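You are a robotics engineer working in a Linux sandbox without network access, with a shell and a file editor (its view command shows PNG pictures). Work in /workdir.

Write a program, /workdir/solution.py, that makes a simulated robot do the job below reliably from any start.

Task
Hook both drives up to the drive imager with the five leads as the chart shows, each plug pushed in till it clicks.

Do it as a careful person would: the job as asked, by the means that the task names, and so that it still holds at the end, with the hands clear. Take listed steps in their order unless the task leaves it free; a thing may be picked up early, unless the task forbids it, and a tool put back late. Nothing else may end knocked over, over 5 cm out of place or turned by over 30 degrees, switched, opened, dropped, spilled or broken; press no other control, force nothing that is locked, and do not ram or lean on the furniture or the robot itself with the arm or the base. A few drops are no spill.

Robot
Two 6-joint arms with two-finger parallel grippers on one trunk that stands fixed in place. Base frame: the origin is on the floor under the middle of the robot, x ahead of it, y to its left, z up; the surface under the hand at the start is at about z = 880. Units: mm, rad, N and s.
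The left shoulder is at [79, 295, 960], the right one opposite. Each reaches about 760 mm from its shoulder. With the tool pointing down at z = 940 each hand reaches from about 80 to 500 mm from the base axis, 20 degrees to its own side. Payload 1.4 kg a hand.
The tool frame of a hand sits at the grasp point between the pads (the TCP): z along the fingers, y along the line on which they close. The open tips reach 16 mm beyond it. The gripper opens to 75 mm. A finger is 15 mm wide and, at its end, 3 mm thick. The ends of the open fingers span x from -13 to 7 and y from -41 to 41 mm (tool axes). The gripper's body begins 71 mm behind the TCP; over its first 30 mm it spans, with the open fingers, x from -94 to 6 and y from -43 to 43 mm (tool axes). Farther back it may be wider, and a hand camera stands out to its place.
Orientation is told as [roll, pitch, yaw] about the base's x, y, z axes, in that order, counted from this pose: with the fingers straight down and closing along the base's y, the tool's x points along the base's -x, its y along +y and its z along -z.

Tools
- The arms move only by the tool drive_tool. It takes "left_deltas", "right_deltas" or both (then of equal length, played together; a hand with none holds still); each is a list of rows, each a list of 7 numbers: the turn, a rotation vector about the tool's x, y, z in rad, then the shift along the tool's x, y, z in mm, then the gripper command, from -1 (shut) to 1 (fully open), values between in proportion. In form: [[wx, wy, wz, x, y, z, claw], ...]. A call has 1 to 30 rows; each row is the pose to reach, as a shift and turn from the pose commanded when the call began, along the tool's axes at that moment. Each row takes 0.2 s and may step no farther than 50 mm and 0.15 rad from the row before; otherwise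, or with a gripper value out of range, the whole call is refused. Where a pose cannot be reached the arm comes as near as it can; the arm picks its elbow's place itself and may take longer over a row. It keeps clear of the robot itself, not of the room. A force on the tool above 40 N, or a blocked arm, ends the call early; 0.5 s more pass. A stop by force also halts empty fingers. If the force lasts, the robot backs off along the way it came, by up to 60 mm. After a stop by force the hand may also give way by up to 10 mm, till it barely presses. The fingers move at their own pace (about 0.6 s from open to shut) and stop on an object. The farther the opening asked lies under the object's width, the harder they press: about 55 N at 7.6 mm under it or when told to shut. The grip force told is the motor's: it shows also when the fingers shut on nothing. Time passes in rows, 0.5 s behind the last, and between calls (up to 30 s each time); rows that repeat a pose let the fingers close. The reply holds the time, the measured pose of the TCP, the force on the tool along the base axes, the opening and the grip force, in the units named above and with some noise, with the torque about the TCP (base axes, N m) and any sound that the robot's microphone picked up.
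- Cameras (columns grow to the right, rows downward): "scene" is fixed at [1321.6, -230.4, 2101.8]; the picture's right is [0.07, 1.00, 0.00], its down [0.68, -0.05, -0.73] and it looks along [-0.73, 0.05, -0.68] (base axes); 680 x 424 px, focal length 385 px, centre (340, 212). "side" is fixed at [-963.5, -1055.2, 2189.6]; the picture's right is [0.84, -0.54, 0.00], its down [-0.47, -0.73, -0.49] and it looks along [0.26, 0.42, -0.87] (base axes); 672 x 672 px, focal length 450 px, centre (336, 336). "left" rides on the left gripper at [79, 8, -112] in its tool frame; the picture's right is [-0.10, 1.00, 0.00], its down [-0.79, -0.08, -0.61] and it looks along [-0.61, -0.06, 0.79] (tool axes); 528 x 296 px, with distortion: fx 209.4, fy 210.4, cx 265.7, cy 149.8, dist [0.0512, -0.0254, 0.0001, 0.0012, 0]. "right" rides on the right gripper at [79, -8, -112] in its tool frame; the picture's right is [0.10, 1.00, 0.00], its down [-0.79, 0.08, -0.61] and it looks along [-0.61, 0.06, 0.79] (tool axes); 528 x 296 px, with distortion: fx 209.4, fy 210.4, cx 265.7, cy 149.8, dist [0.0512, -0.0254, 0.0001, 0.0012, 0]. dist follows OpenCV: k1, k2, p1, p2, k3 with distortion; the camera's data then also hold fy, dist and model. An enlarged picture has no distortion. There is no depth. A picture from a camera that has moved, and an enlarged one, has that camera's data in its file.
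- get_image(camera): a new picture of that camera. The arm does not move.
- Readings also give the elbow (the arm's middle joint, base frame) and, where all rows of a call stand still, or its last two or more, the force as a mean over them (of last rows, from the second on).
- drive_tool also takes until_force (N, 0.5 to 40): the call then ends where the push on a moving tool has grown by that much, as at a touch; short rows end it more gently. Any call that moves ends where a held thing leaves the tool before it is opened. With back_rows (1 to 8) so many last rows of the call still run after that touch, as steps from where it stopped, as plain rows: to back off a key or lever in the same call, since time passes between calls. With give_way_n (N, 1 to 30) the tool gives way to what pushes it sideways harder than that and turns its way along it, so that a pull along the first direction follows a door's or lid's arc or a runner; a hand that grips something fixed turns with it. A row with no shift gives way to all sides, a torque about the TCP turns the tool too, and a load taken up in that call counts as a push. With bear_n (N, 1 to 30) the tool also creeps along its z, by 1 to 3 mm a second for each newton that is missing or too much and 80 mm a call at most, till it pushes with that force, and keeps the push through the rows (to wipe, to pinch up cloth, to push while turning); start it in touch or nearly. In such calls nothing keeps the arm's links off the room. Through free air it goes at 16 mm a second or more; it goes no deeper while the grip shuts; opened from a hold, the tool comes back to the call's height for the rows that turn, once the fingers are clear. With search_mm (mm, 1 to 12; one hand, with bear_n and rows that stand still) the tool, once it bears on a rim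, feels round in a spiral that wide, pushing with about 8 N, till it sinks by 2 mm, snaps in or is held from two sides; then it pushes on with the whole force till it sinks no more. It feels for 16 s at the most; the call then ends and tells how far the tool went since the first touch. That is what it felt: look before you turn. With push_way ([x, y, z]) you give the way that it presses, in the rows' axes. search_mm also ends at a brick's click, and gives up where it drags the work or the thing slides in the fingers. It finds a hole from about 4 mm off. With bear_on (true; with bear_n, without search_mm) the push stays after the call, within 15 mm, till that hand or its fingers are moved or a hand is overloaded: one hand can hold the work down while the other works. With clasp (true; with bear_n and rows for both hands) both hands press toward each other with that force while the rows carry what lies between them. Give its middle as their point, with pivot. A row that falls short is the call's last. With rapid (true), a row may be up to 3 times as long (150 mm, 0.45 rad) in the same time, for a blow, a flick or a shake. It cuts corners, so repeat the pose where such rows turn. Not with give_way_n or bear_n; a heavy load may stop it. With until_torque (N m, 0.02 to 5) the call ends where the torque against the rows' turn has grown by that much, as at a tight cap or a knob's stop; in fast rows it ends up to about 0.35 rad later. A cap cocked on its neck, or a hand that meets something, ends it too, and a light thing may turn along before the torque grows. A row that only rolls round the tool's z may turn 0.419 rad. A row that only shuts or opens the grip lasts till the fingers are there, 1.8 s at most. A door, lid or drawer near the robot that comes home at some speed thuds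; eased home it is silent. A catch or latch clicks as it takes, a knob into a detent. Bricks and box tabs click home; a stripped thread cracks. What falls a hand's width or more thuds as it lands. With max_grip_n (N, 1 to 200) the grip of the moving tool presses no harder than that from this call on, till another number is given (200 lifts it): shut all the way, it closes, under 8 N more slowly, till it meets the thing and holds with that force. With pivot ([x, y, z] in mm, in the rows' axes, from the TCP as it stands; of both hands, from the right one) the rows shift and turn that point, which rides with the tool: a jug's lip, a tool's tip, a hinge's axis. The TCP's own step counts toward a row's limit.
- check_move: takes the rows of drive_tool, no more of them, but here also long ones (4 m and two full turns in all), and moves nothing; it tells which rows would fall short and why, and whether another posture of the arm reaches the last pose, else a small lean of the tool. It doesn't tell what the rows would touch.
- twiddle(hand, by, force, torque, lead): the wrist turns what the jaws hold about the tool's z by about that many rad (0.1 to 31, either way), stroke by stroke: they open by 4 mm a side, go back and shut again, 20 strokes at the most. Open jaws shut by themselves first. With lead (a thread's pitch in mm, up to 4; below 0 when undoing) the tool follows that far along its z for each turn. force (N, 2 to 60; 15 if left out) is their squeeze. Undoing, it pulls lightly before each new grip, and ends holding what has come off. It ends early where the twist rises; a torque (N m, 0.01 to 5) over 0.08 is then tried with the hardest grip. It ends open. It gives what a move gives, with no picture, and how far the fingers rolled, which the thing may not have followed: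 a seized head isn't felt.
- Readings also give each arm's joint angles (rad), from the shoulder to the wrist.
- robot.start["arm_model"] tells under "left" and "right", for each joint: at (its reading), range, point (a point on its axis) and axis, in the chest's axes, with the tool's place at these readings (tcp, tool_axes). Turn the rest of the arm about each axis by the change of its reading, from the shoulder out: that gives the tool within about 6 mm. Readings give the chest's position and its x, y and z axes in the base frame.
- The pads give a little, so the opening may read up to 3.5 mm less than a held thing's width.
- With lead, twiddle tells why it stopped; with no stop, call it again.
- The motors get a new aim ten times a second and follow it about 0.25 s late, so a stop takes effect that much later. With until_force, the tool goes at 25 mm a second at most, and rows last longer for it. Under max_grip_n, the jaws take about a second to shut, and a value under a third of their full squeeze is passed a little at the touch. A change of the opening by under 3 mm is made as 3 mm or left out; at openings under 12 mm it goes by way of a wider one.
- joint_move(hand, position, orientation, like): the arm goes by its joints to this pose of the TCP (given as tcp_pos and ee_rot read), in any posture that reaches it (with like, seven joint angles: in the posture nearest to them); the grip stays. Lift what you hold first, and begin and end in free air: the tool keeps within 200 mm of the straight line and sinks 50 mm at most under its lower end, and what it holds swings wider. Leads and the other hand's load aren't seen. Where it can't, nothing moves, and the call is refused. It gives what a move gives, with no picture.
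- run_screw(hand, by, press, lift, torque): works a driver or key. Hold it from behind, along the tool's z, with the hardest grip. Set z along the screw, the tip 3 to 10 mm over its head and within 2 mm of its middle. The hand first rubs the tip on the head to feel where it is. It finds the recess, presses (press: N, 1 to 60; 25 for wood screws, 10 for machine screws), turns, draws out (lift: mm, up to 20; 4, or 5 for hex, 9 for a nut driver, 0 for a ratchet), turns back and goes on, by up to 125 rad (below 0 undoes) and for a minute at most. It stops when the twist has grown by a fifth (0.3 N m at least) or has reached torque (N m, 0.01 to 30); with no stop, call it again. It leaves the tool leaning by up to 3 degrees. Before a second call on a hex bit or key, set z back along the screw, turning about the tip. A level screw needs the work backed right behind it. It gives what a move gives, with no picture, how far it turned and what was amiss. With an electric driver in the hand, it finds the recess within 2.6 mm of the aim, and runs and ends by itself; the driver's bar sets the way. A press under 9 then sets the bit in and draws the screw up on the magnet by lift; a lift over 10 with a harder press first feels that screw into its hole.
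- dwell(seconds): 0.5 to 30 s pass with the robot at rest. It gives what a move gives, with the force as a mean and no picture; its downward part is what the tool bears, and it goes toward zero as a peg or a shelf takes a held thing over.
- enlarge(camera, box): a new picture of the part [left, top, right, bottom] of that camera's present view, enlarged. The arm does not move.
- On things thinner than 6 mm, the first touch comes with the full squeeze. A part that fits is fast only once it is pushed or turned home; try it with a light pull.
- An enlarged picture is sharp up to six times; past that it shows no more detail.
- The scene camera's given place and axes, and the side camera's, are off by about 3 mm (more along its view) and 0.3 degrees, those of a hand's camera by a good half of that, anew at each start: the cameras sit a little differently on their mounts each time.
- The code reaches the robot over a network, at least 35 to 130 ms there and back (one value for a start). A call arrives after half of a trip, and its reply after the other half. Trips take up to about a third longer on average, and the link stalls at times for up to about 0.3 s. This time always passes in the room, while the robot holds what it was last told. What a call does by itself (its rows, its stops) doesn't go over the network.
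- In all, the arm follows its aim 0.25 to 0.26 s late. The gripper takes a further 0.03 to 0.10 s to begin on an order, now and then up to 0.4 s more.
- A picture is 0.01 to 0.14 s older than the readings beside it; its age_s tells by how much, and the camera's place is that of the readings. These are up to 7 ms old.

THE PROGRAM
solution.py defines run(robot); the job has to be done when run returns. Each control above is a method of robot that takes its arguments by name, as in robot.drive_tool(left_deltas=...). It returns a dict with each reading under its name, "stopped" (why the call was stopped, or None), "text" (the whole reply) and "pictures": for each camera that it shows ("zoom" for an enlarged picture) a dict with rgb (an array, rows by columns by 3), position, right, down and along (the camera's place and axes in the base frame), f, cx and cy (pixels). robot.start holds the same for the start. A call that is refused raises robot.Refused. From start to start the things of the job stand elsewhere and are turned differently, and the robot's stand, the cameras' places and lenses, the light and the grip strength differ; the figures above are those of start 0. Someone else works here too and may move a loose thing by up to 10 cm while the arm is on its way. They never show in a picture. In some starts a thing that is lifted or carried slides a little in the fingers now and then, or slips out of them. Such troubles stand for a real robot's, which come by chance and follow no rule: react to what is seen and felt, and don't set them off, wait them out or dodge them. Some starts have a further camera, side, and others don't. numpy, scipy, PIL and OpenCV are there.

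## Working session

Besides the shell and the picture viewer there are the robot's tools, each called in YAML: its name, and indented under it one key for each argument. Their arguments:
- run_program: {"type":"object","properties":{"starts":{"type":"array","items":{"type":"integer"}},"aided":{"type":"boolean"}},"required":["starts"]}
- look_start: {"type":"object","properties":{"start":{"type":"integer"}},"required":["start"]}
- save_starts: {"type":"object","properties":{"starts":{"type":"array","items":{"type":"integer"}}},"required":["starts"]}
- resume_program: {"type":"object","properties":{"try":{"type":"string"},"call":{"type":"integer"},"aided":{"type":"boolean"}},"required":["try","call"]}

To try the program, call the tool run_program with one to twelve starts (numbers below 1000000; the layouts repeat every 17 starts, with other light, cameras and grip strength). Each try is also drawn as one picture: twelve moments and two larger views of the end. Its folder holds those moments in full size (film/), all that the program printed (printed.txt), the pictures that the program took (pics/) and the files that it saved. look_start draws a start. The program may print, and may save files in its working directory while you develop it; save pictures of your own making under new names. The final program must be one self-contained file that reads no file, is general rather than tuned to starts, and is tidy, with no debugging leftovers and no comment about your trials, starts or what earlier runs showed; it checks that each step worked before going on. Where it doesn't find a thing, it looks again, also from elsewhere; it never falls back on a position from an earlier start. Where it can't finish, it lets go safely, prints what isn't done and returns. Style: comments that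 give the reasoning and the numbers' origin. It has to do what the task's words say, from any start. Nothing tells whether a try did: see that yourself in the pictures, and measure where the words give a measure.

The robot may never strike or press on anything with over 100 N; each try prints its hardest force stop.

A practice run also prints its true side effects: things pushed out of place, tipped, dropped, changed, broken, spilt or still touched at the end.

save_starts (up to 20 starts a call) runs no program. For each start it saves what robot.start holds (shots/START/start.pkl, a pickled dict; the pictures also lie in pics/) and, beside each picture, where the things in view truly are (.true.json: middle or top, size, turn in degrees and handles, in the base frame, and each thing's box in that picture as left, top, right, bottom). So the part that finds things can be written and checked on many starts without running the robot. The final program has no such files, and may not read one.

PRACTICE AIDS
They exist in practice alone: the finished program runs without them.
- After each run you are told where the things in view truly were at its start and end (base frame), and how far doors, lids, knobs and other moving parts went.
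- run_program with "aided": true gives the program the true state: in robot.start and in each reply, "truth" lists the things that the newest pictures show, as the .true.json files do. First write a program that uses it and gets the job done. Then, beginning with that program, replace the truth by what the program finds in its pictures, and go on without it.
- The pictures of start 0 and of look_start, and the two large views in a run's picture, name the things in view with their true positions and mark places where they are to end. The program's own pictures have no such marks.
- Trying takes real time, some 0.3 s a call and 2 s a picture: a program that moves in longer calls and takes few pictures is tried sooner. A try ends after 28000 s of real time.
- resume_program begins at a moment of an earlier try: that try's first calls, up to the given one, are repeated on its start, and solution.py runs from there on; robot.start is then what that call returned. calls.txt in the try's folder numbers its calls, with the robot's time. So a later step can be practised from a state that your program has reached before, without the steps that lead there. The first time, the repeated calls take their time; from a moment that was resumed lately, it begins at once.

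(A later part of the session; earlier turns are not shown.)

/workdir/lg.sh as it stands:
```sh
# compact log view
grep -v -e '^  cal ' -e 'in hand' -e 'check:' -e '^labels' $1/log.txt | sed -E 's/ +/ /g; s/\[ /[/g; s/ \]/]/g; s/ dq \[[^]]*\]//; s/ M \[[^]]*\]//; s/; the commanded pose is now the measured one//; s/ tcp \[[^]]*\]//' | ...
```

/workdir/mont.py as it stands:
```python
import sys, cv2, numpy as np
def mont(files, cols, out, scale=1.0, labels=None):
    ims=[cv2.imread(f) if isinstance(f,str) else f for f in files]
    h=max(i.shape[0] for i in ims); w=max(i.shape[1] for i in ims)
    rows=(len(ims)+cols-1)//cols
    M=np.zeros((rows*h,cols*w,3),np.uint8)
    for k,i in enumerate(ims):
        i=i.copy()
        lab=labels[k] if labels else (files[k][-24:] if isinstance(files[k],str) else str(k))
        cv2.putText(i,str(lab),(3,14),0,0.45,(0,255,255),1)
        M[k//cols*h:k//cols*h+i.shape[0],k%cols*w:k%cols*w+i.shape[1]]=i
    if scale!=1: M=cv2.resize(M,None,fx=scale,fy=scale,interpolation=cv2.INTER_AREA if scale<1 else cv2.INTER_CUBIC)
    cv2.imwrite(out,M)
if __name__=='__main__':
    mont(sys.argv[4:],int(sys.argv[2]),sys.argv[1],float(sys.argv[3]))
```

```bash
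cd /workdir && sh lg.sh runs/022_start1 150 | grep -v -e short -e ' down ' -e ' laid ' -e ' shut ' | sed -E 's/ ypr \[[^]]*\]//' | awk '/tip \[-1[0-9]/{next} {print}' | head -230
```

```text
===== ('source serial', 'imager source serial')
16 seen blue (-101,76,-1) (-99,132,-2) [300, 300] | green (-98,-23,2) (-100,32,1) [300, 300] | red (-99,-96,-20) (-119,-149,-20) [300, 300] | yellow (
CARRY blue [-100.65 104.47] by right at [-251. 106.35] longer 150.0 lean 0.14 to -228.0 cost 8 16
 cord offset None
 CARRY FAILED
30 seen blue (-101,76,-1) (-99,132,-2) [300, 300] | green (-98,-23,2) (-100,32,1) [300, 300] | red (-119,-149,-20) (-99,-96,-20) [300, 300] | yellow (
CARRY blue [-100.76 104.16] by right at [-232.42 140.05] longer 186.0 lean 0.26 to -228.0 cost 61 69
 cord offset [-8.46 10.52]
55 seen blue (-118,-173,41 SIDE) (-98,-314,-55) [168, 156] | green (-100,32,1) (-98,-23,2) [300, 300] | red (-99,-96,-20) (-118,-148,-17) [300, 300] |
CARRY green [-99.41 4.44] by left at [-248.47 3.23] longer 150.0 lean 0.0 to 90.0 cost 0 0
 cord offset [-7.5 -0.04]
76 seen blue (-118,-173,41 SIDE) (-98,-314,-55) [168, 162] | green (-65,43,-7) (-75,150,15) [300, 300] | red (-99,-96,-20) (-118,-147,-17) [300, 300] 
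PLUG green [-75.6 150.1 5.6] to 177.0 tilt 0.5
 hover [-74.4 145.6 6.5] 0.8469387755102041
 tip [-0.6 0.5 0.7] miss [0.41 0.1] aim [0. 0.7]
 push 18 None
 tip [0.6 0.5 0.6] miss [0.48 0.53] aim [0. 0.7]
 push 26 snap
 tip [6. 0.6 0.7] miss [0.86 3.13] aim [0. 0.7]
94 seen blue (-118,-177,45) [0] | green (-62,48,-36) [258] | red (-100,-97,-20) (-119,-149,-17) [300, 300] | yellow (-64,261,-37) (-31,305,-37) [114, 
PLUG green [-62.4 48.1 5.7] to 3 tilt 0.5
 hover [-61.6 44. 6.7] 0.875
 tip [1.3 -0.8 0.] miss [-0.73 0.28] aim [0. 0.7]
 push 18 None
 tip [4.6 -0.9 -0.9] miss [-0.72 1.01] aim [0. 0.7]
 push 26 snap
 tip [8.8 -0.9 -0.5] miss [-0.52 3.24] aim [0. 0.7]
===== ('source power', 'imager source power')
117 seen blue (-118,-173,41 SIDE) (-99,-314,-55) [168, 156] | red (-99,-96,-20) (-118,-147,-17) [300, 300] | yellow (-63,261,-37) [288]
120 seen blue (-118,-173,41 SIDE) (-99,-314,-55) [168, 156] | red (-99,-96,-20) (-118,-147,-17) [300, 300] | yellow (-63,261,-37) [288]
126 seen blue (-118,-173,41 SIDE) (-99,-314,-55) [168, 156] | red (-99,-96,-20) (-118,-147,-17) [300, 300] | yellow (-29,304,-37) (-63,259,-37) [300, 
CARRY yellow [-46.61 282.07] by left at [-172.88 363.82] longer 162.0 lean 0.0 to 258.0 cost 22 61
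 cord offset [2.96 0.49]
145 seen blue (-117,-173,41 SIDE) (-98,-314,-55) [168, 156] | red (-99,-96,-20) (-118,-148,-17) [300, 300] | yellow (-87,208,-8) (-59,287,0) [300, 300
PLUG yellow [-59.3 287.9 5.5] to 249.0 tilt 0.5
 hover [-60. 288.8 7.6] 0.9844961240310077
 tip [1.8 1.5 -0.5] miss [1.5 0.04] aim [0. 0.7]
calibrate failed 0.5344827586206896
 PUSH FAILED
170 seen blue (-118,-173,41 SIDE) (-98,-314,-54) [168, 156] | red (-99,-96,-20) (-118,-147,-17) [300, 300] | yellow (-63,187,-17) (-58,291,3) [300, 30
PLUG yellow [-58.7 291.2 5.4] to 249.0 tilt 0.5
 hover [-59.3 292.8 7.5] 0.9844961240310077
 tip [2.4 -0.1 2.] miss [0.02 2.75] aim [-1.05 0.67]
 tip [2.3 0.8 -0.7] miss [0.85 0.07] aim [-1.07 -1.25]
 push 18 None
 tip [2.9 0.6 -0.5] miss [0.71 0.55] aim [-1.07 -1.25]
 push 26 None
 tip [4.1 0.6 -0.4] miss [0.7 1.11] aim [-1.07 -1.25]
STOP stopped in row 5 (left hand): the arm was blocked
 push 32 snap
 tip [9.1 0.5 -0.9] miss [0.84 2.81] aim [-1.07 -1.25]
RESYNC [-7.22 0.76 -1.88]
195 seen red (-99,-97,-20) [138] | yellow (-58,183,-13) [252]
PLUG yellow [-58.5 183.4 5.2] to 90 tilt 0.5
 hover [-58.9 184.4 5.9] 0.9923076923076923
 tip [2.3 8.8 -2.6] miss [8.79 -1.85] aim [-1.07 -1.25]
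 tip [2.3 -2.5 2.4] miss [-2.42 3.14] aim [-3.87 0.05]
 tip [1.9 0.1 1.1] miss [0.11 1.67] aim [-2.17 -2.15]
 tip [2.2 -0.4 -0.9] miss [-0.34 -0.18] aim [-2.25 -3.32]
 push 18 None
 tip [4.1 -0.3 -0.5] miss [-0.23 1.01] aim [-2.25 -3.32]
 push 26 snap
 tip [8.8 -0.1 -0.7] miss [0.04 2.76] aim [-2.25 -3.32]
===== ('source data', 'imager source data')
230 seen blue (-118,-173,41 SIDE) (-98,-313,-54) [162, 156] | red (-99,-95,-20) (-118,-147,-17) [300, 300]
CARRY red [-109.33 -121.78] by left at [-248.89 -83.83] longer 162.0 lean 0.0 to 168.0 cost 22 67
 cord offset [-3.74 -1.43]
255 seen blue (-99,-313,-55) (-115,-176,39 SIDE) [162, 162] | red (-63,190,-2) (-80,129,-7) [300, 300]
PLUG red [-63. 190.5 5.3] to 210.0 tilt 0.5
 hover [-64.4 191.2 6.7] 0.9900990099009901
calibrate failed None
 PUSH FAILED
274 seen blue (-115,-176,39 SIDE) (-98,-314,-54) [162, 156] | red (-77,131,-21) (-63,193,-4) [300, 300]
PLUG red [-63.4 193.1 5.] to 210.0 tilt 0.5
 hover [-63.3 195. 6.7] 0.89
calibrate failed None
 PUSH FAILED
293 seen blue (-115,-176,39 SIDE) (-99,-313,-54) [162, 156] | red (-78,132,-20) (-63,195,-4) [300, 300]
PLUG red [-63.3 195.6 5.4] to 210.0 tilt 0.5
 hover [-62.5 196. 6.8] 0.8787878787878788
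 PUSH FAILED
314 seen blue (-115,-176,39 SIDE) (-98,-314,-54) [162, 156] | red (-60,196,-8) (-78,133,-20) [300, 300]
PLUG red [-60.4 196.4 5.2] to 210.0 tilt 0.5
 hover [-60.7 197. 6.3] 0.9803921568627451
 tip [1. -1.2 -0.3] miss [-1.14 -0.19] aim [-2.25 -3.32]
 push 18 None
 tip [1.5 -0.1 0.2] miss [-0.05 0.56] aim [-2.25 -3.32]
 push 26 snap
 tip [7.8 0.2 0.2] miss [0.47 3.21] aim [-2.25 -3.32]
332 seen red (-75,130,-26) [258]
PLUG red [-75.1 130.6 5.3] to 43 tilt 0.5
 hover [-74.5 130.5 6.5] 0.9405940594059405
 tip [-9.4 3.2 -0.5] miss [2.84 -5.1] aim [-2.25 -3.32]
 tip [3. -0.6 -1.3] miss [-0.51 -0.22] aim [-2.25 -3.32]
 push 18 None
 tip [5.7 0.3 -0.9] miss [0.43 1.41] aim [-2.25 -3.32]
 tip [2.2 -3.1 -0.9] miss [-3.02 -0.15] aim [-2.55 -4.31]
 tip [3. 0.9 -1.] miss [1.04 0.13] aim [-0.44 -4.2]
 push 18 None
 tip [6.5 -0.1 -0.8] miss [0.16 1.88] aim [-0.44 -4.2]
 tip [6. -0.2 -0.4] miss [0.02 1.77] aim [-0.55 -5.52]
 tip [6.1 0.6 -0.8] miss [0.84 1.69] aim [-0.55 -5.52]
 tip [5.9 -0.1 -0.4] miss [0.15 1.65] aim [-1.14 -6.71]
 tip [6.4 0.1 -1.] miss [0.4 1.58] aim [-1.14 -6.71]
 tip [6.1 0.3 -0.5] miss [0.44 1.59] aim [-1.41 -7.81]
 tip [6.6 0.3 -1.3] miss [0.54 1.43] aim [-1.41 -7.81]
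 tip [6.1 -0.4 -0.6] miss [-0.16 1.54] aim [-1.79 -8.81]
 tip [6.5 0. -1.2] miss [0.21 1.44] aim [-1.79 -8.81]
 PUSH FAILED
STOP stopped in row 4 (left hand): the force on the tool passed its limit at 41 N (the readings are from after the stop)
RESYNC [3.2 0.11 -2.56]
380 seen red (-80,130,-28) [258]
PLUG red [-80.2 130.8 5.2] to 43 tilt 0.5
 hover [-78.7 131.4 6.7] 0.92
 tip [2.3 1.7 -9.5] miss [1.77 -8.8] aim [-1.94 -9.82]
 tip [2.4 1.7 -5.8] miss [1.75 -5.] aim [-3.17 -7.02]
 tip [2. 1.5 -2.2] miss [1.59 -1.61] aim [-4.4 -4.22]
 tip [3.2 0.7 -0.9] miss [0.83 0.19] aim [-5.51 -3.09]
 push 18 None
 tip [4.3 0.1 -1.1] miss [0.24 0.45] aim [-5.51 -3.09]
 push 26 snap
 tip [10.4 0.5 -0.9] miss [0.58 3.03] aim [-5.51 -3.09]
===== ('imager target data', 'target data')
414 seen blue (-99,-314,-55) (-115,-176,39 SIDE) [162, 162]
417 seen blue (-99,-314,-55) (-115,-176,39 SIDE) [162, 162] | yellow (76,-399,-1) (77,-342,-1) [300, 300]
423 seen blue (-100,-312,-55) (-116,-175,39 SIDE) [162, 156] | yellow (76,-399,-1) (77,-342,-1) [300, 300]
CARRY blue [-108.35 -244.1] by right at [-109.37 -172.6] longer 150.0 lean 0.0 to -162.0 cost 0 0
 cord offset [-0. 0.]
 CARRY FAILED
440 seen blue (-116,-176,42 SIDE) (-99,-314,-55) [162, 162]
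443 seen blue (-116,-176,42 SIDE) (-99,-314,-55) [162, 162] | yellow (76,-399,-1) (77,-342,-1) [300, 300]
449 seen blue (-100,-313,-55) (-116,-175,42 SIDE) [162, 156] | yellow (76,-399,-1) (77,-342,-1) [300, 300]
CARRY blue [-108.51 -244.39] by right at [-102.28 -311.31] longer 162.0 lean 0.0 to -162.0 cost 12 12
 cord offset [-0. -0.]
 CARRY FAILED
465 seen blue (-103,-313,-57) (-115,-176,58) [300, 300]
CARRY blue [-109.44 -245.17] by right at [-212.21 -233.07] longer 150.0 lean 0.0 to -162.0 cost 0 0
 cord offset [1.95 -0.44]
484 seen blue (-76,-111,12) (-85,-168,17) [300, 300]
PLUG blue [-76.2 -111.9 5.6] to -92 tilt 0.5
 hover [-75. -110.2 6.] 0.9904761904761905
 tip [0.7 -2. -0.3] miss [-2.04 -0.29] aim [0. 0.7]
 tip [0.9 -1.2 -0.2] miss [-1.19 -0.08] aim [1.42 0.9]
 push 18 snap
 tip [8.1 0. -0.4] miss [-0.34 3.36] aim [1.42 0.9]
504 seen blue (-74,-168,-22) [300]
PLUG blue [-74.1 -168.3 5.3] to -229.0 tilt 0.5
 hover [-74.9 -166.6 6.1] 0.9904761904761905
 tip [0.9 -0. -0.2] miss [-0.02 -0.07] aim [1.42 0.9]
 push 18 None
 tip [1.3 0.5 0.3] miss [0.41 0.59] aim [1.42 0.9]
 push 26 snap
 tip [6.4 0.3 0.6] miss [-0.05 3.35] aim [1.42 0.9]
===== ('imager target power', 'target power')
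527 seen 
530 seen yellow (76,-399,-1) (77,-343,-1) [300, 300]
CARRY yellow [76.96 -371.48] by right at [-74.48 -367.76] longer 150.0 lean 0.0 to -96.0 cost 0 53
 cord offset [-0. -0.]
 CARRY FAILED
547 seen 
550 seen yellow (83,-343,-4) (82,-399,1) [300, 180]
CARRY yellow [83.39 -371.68] by right at [-67.21 -367.66] longer 150.0 lean 0.0 to -96.0 cost 80 133
 cord offset [0.5 0.]
 CARRY FAILED
567 seen 
570 seen yellow (77,-399,-3) (78,-343,0) [300, 300]
CARRY yellow [78.1 -371.57] by right at [3.51 -335.05] longer 246.0 lean 0.0 to -96.0 cost 96 157
 cord offset [0.74 2.39]
590 seen yellow (-151,-22,73) (-28,-40,53) [300, 300]
CARRY yellow [-89.71 -31.44] by right at [-164.78 -141.6] longer 198.0 lean 0.0 to -96.0 cost 48 105
 cord offset [-0. -0.]
609 seen yellow (-27,-84,16) (-135,-11,32) [300, 288]
CARRY yellow [-81.53 -48.14] by right at [-184.79 -139.35] longer 150.0 lean 0.0 to -96.0 cost 0 53
 cord offset [-0.39 -0.92]
628 seen yellow (-70,-130,0) (-84,-88,-27) [300, 300]
CARRY yellow [-77.28 -109.63] by right at [-224.92 -102.49] longer 150.0 lean 0.0 to -96.0 cost 0 53
 cord offset [1.49 0.2]
647 seen yellow (-77,-141,-5) (-89,-97,-34) [300, 300]
CARRY yellow [-83.24 -119.78] by right at [-227.4 -97.48] longer 150.0 lean 0.0 to -96.0 cost 0 53
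 cord offset [1.5 0.11]
666 seen yellow (-73,-132,0) (-84,-88,-27) [300, 300]
CARRY yellow [-79.03 -110.19] by right at [-225.87 -100.83] longer 150.0 lean 0.0 to -96.0 cost 0 53
 cord offset [1.5 0.11]
685 seen yellow (-80,-82,-17) (-76,-145,-6) [300, 294]
PLUG yellow [-80.1 -82.3 5.] to -45 tilt 0.5
 hover [-79.6 -76.2 8.9] 0.968
 tip [0.9 -1.6 -0.2] miss [-1.6 -0.14] aim [1.42 0.9]
 tip [0.8 0.5 -0.2] miss [0.49 -0.17] aim [2.55 1.]
 push 18 None
 tip [3.3 -0.6 -0.1] miss [-0.73 0.85] aim [2.55 1.]
 push 26 snap
 tip [7.4 -1.1 0.] miss [-1.35 2.35] aim [2.55 1.]
708 seen yellow (-65,-154,-20) [300]
PLUG yellow [-65.4 -154.8 5.2] to -185.0 tilt 0.5
 hover [-67.5 -153.4 6.7] 0.96875
 tip [0.4 1.2 0.1] miss [1.22 -0.08] aim [2.55 1.]
 push 18 None
 tip [1.9 0.1 0.2] miss [0.03 0.69] aim [2.55 1.]
 push 26 None
 tip [4.6 0.1 0.1] miss [-0.06 1.76] aim [2.55 1.]
 tip [4.1 0.2 0.4] miss [-0. 1.67] aim [2.59 -0.23]
 tip [4.4 0. 0.2] miss [-0.17 1.75] aim [2.59 -0.23]
 tip [4.2 0.2 0.4] miss [0.09 1.6] aim [2.71 -1.46]
 tip [4.4 -0. 0.2] miss [-0.2 1.66] aim [2.71 -1.46]
 tip [4.1 0.1 0.3] miss [-0. 1.56] aim [2.85 -2.62]
 tip [4.6 0.2 0.] miss [-0.01 1.57] aim [2.85 -2.62]
 tip [4. 0.1 0.4] miss [-0.07 1.54] aim [2.85 -3.72]
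 tip [4.2 -0.1 0.2] miss [-0.25 1.61] aim [2.85 -3.72]
 tip [3.9 0.1 0.4] miss [0.02 1.53] aim [3.03 -4.85]
 tip [4. -0. 0.2] miss [-0.2 1.5] aim [3.03 -4.85]
 tip [3.8 -0. 0.4] miss [-0.13 1.5] aim [3.16 -5.9]
 tip [4.3 -0.1 0.1] miss [-0.31 1.53] aim [3.16 -5.9]
 PUSH FAILED
STOP stopped in row 5 (right hand): the force on the tool passed its limit at 45 N (the readings are from after the stop)
RESYNC [3.26 0.27 -1.39]
756 seen yellow (-64,-159,-24) [300]
PLUG yellow [-64.3 -159.3 4.8] to -185.0 tilt 0.5
 hover [-64.9 -158.5 8.4] 0.968503937007874
 tip [-0.7 3.7 -6.7] miss [3.76 -7.33] aim [3.38 -6.97]
 tip [-1.1 0.8 -3.8] miss [0.93 -4.6] aim [0.74 -4.17]
 tip [0.4 1.1 0.2] miss [1.07 0.12] aim [0.09 -1.37]
 push 18 None
 tip [2.5 0.2 0.3] miss [0.1 1.14] aim [0.09 -1.37]
 push 26 None
 tip [3.9 0.1 0.3] miss [-0.15 1.83] aim [0.09 -1.37]
 tip [3.6 0.2 0.4] miss [0.02 1.63] aim [0.2 -2.65]
 tip [3.7 0.1 0.3] miss [-0.08 1.69] aim [0.2 -2.65]
 tip [3.7 0. 0.4] miss [-0.15 1.63] aim [0.26 -3.83]
 tip [4. -0.1 0.2] miss [-0.24 1.63] aim [0.26 -3.83]
 tip [3.7 0.1 0.4] miss [-0.07 1.56] aim [0.42 -4.97]
```

```bash
cd /workdir && cat > pic.py <<'E'
import sys,glob,json,re,os
from mont import mont
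import subprocess
def pics(run):
    # map call number -> zoom picture
    R=[json.loads(l) for l in open(run+'/rec.jsonl')]
    calls=[r['n'] for r in R if r['call']=='enlarge']
    files=sorted(glob.glob(run+'/pics/*_zoom.png'),key=lambda f:int(os.path.basename(f).split('_')[0]))
    return dict(zip(calls,files))
if __name__=='__main__':
    run=sys.argv[1]; m=pics(run); fs=[]
    for a in sys.argv[4:]:
        if a.startswith('p'): fs.append(f'{run}/plan{int(a[1:]):03d}.png')
        else: fs.append(m[min(c for c in m if c>=int(a))])
    print(fs)
    subprocess.run(['python3','mont.py','v/m.png',sys.argv[2],sys.argv[3],*fs])
E
python3 pic.py runs/022_start8 3 1 193 200 202 204 384 441 497 498 499
```

```text
['runs/022_start8/pics/227_zoom.png', 'runs/022_start8/pics/234_zoom.png', 'runs/022_start8/pics/237_zoom.png', 'runs/022_start8/pics/239_zoom.png', 'runs/022_start8/pics/429_zoom.png', 'runs/022_start8/pics/489_zoom.png', 'runs/022_start8/pics/549_zoom.png', 'runs/022_start8/pics/549_zoom.png', 'runs/022_start8/pics/552_zoom.png']
```

View /workdir/v/m.png

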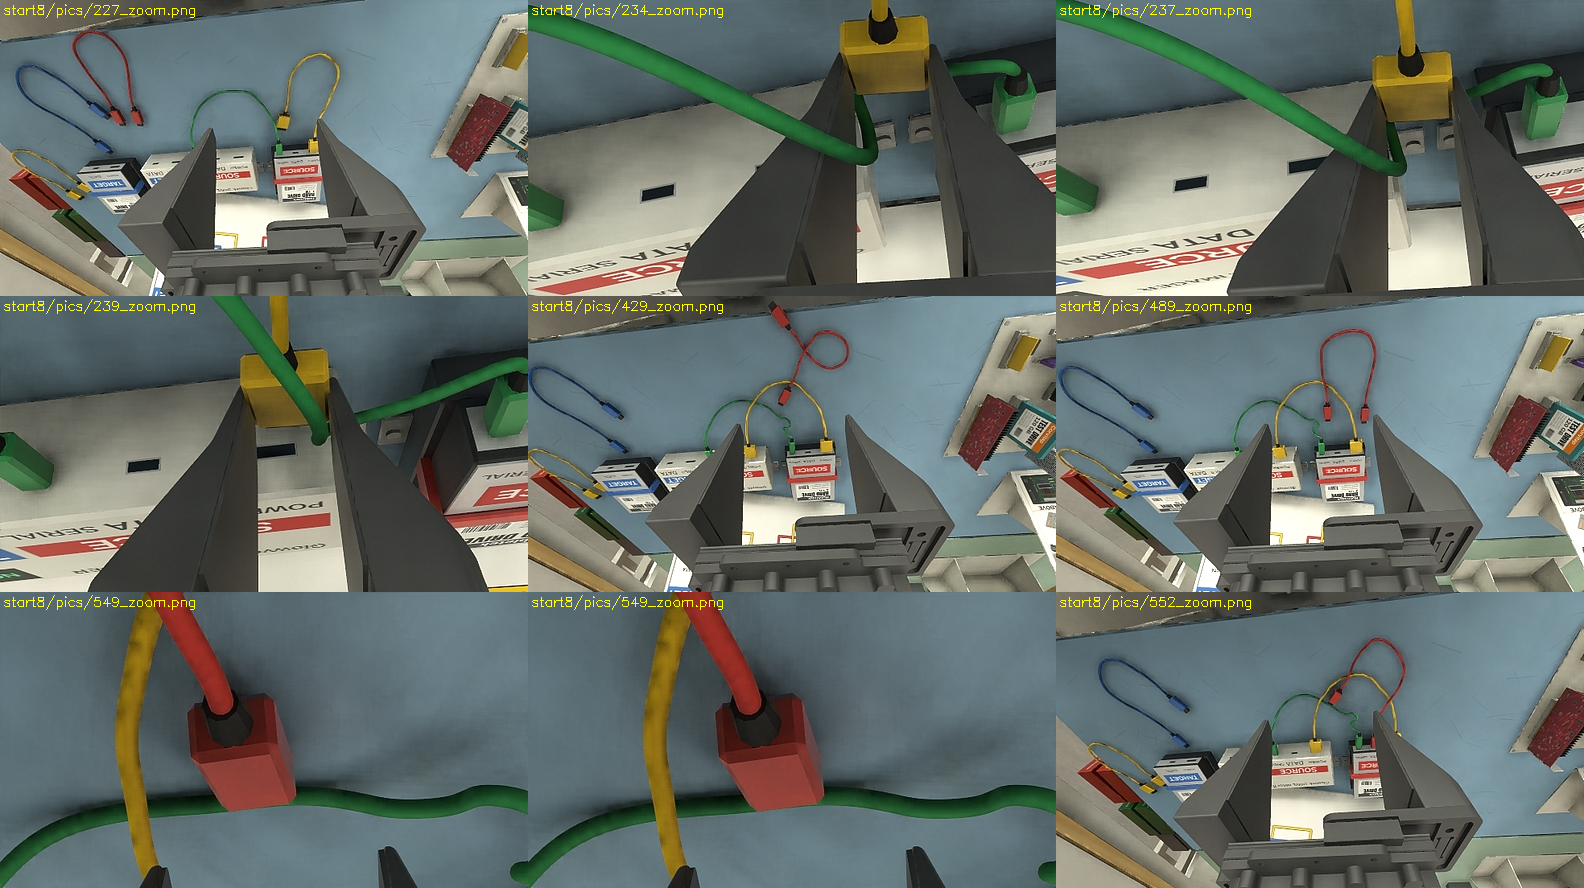

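```bash
cd /workdir && grep -n -B3 -A1 'calibrate failed' runs/022_start1/log.txt | cut -c1-120; grep -A8 'CARRY yellow \[ *76.96' runs/022_start1/log.txt | cut -c1-220; python3 pic.py runs/022_start1 3 1 152 260 299 54 589 646 19 534 884;  sh lg.sh runs/022_start8 150 | tail -12
```

```text
108-  cal left 0.71 [-0.22 -0.07 -0.17] [-0.5 -0.3  0.3]
109-    tip [-13.   -0.9   2. ] ypr [-0.1 -0.9  1. ] miss [-1.59 -4.27] aim [-1.05  0.67] tcp [437.6 313.6 791.6]
110-    in hand [-0.8  2.2 14.4] ypr [ 179.6  -28.3 -179.8] 0.95
111:calibrate failed 0.5344827586206896
112-  PUSH FAILED
--
208-258    down left [-71.3 191.8  18.9] [ -2.3 -28.7  -0. ] cmd-read [-0.6  0.8 -2.4] dq [-2  8  3 -9  0 -1] F [ 0.8 -0
209-259    shut left [-71.4 191.9  18.5] [ -2.3 -28.9  -0.1] cmd-read [-0.5  0.7 -2. ] dq [-1  7 -1 -2  2  0] F [ 0.3 -0
210-    in hand [-0.4  2.1 13.9] ypr [-179.6  -30.1 -179.8] 0.93
211:calibrate failed None
212-  PUSH FAILED
--
220-277    down left [-69.9 194.5  19.6] [ -4.2 -28.9  -0.2] cmd-read [-0.7  0.9 -1.4] dq [-1  5 -1  1  2 -2] F [-0.7  0
221-278    shut left [-70.1 194.8  19.6] [ -4.3 -28.9   0.1] cmd-read [-0.5  0.6 -1.4] dq [-2  5 -2  1 -2 -2] F [-0.1 -0
222-    in hand [ 0.7  2.1 14.7] ypr [ 179.9  -31.7 -178.7] 0.91
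223:calibrate failed None
224-  PUSH FAILED
CARRY yellow [  76.96 -371.48] by right at [ -74.48 -367.76] longer 150.0 lean 0.0 to -96.0 cost 0 53
   cord offset [-0. -0.]
    short 3.9 [ 0.64 -1.73] lag [-0.33  0.96 -0.94] F [-0.5  1.4  2.2]
    short 1.3 [ 1.08 -2.93] lag [-0.33  0.96 -0.94] F [-0.6  0.5  2.3]
536    down right [ -73.4 -369.7   18.3] [92.7  1.1 -0.1] cmd-read [-1.4  3.9 -6.1] dq [  3  12   9 -21 -19   0] F [-0.6  0.5  2.3] M [-0.34 -0.07 -0.07] w 22.4 0.0  
537    shut right [ -73.5 -370.    18.3] [92.7  1.2 -0. ] cmd-read [-1.3  4.2 -6.1] dq [  3  11   9 -22 -21   0] F [-0.4  0.1  3.4] M [-0.24  0.   -0.05] w 0.0 40.6  
  CARRY FAILED
  cal left 0.81 [-0.09  0.   -0.08] [ 0.2 -0.   0.1]
  cal right 0.98 [-0.19 -0.01  0.04] [0.1 0.3 0.8]
 tip [-15.8 -2.1 -5.3] ypr [0.2 0.4 -0.3] miss [-1.18 -12.92] aim [-1.21 -5.58]
 tip [0.9 -1.4 -4.9] ypr [0.1 -0.6 1.2] miss [-1.42 -4.78] aim [-1.21 -5.58]
 tip [-14.9 -0.4 -1.5] ypr [0.1 0.3 -1.5] miss [0.28 -8.76] aim [-0.21 -2.78]
 tip [0.4 -0.1 -2.2] ypr [0.2 0.1 0.7] miss [-0.06 -2.33] aim [-0.21 -2.78]
 tip [-13.3 -0.3 -2.] ypr [-0. 0.1 -0.2] miss [0.37 -8.45] aim [-0.17 -1.15]
 tip [1.1 0.6 -0.6] ypr [0.4 1.2 0.9] miss [0.63 -0.47] aim [-0.17 -1.15]
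 push 18 None
 tip [4.2 -0.2 -0.6] ypr [-0.5 0.4 0.3] miss [-0.32 0.9] aim [-0.17 -1.15]
 push 26 snap
 tip [7.1 0.4 -0.8] ypr [0.9 0.3 0.1] miss [0.12 1.87] aim [-0.17 -1.15]
892 seen red (-104,139,-43) [18] | yellow (-101,-135,-81) [300]
ERROR awkward second plug [-101.5 -135. 5.8] ypr [-81.6 0.6 -4.6]Traceback (most recent call last):
  File "/workdir/pic.py", line 14, in <module>
    else: fs.append(m[min(c for c in m if c>=int(a))])
                      ~~~^^^^^^^^^^^^^^^^^^^^^^^^^^^
ValueError: min() iterable argument is empty
```

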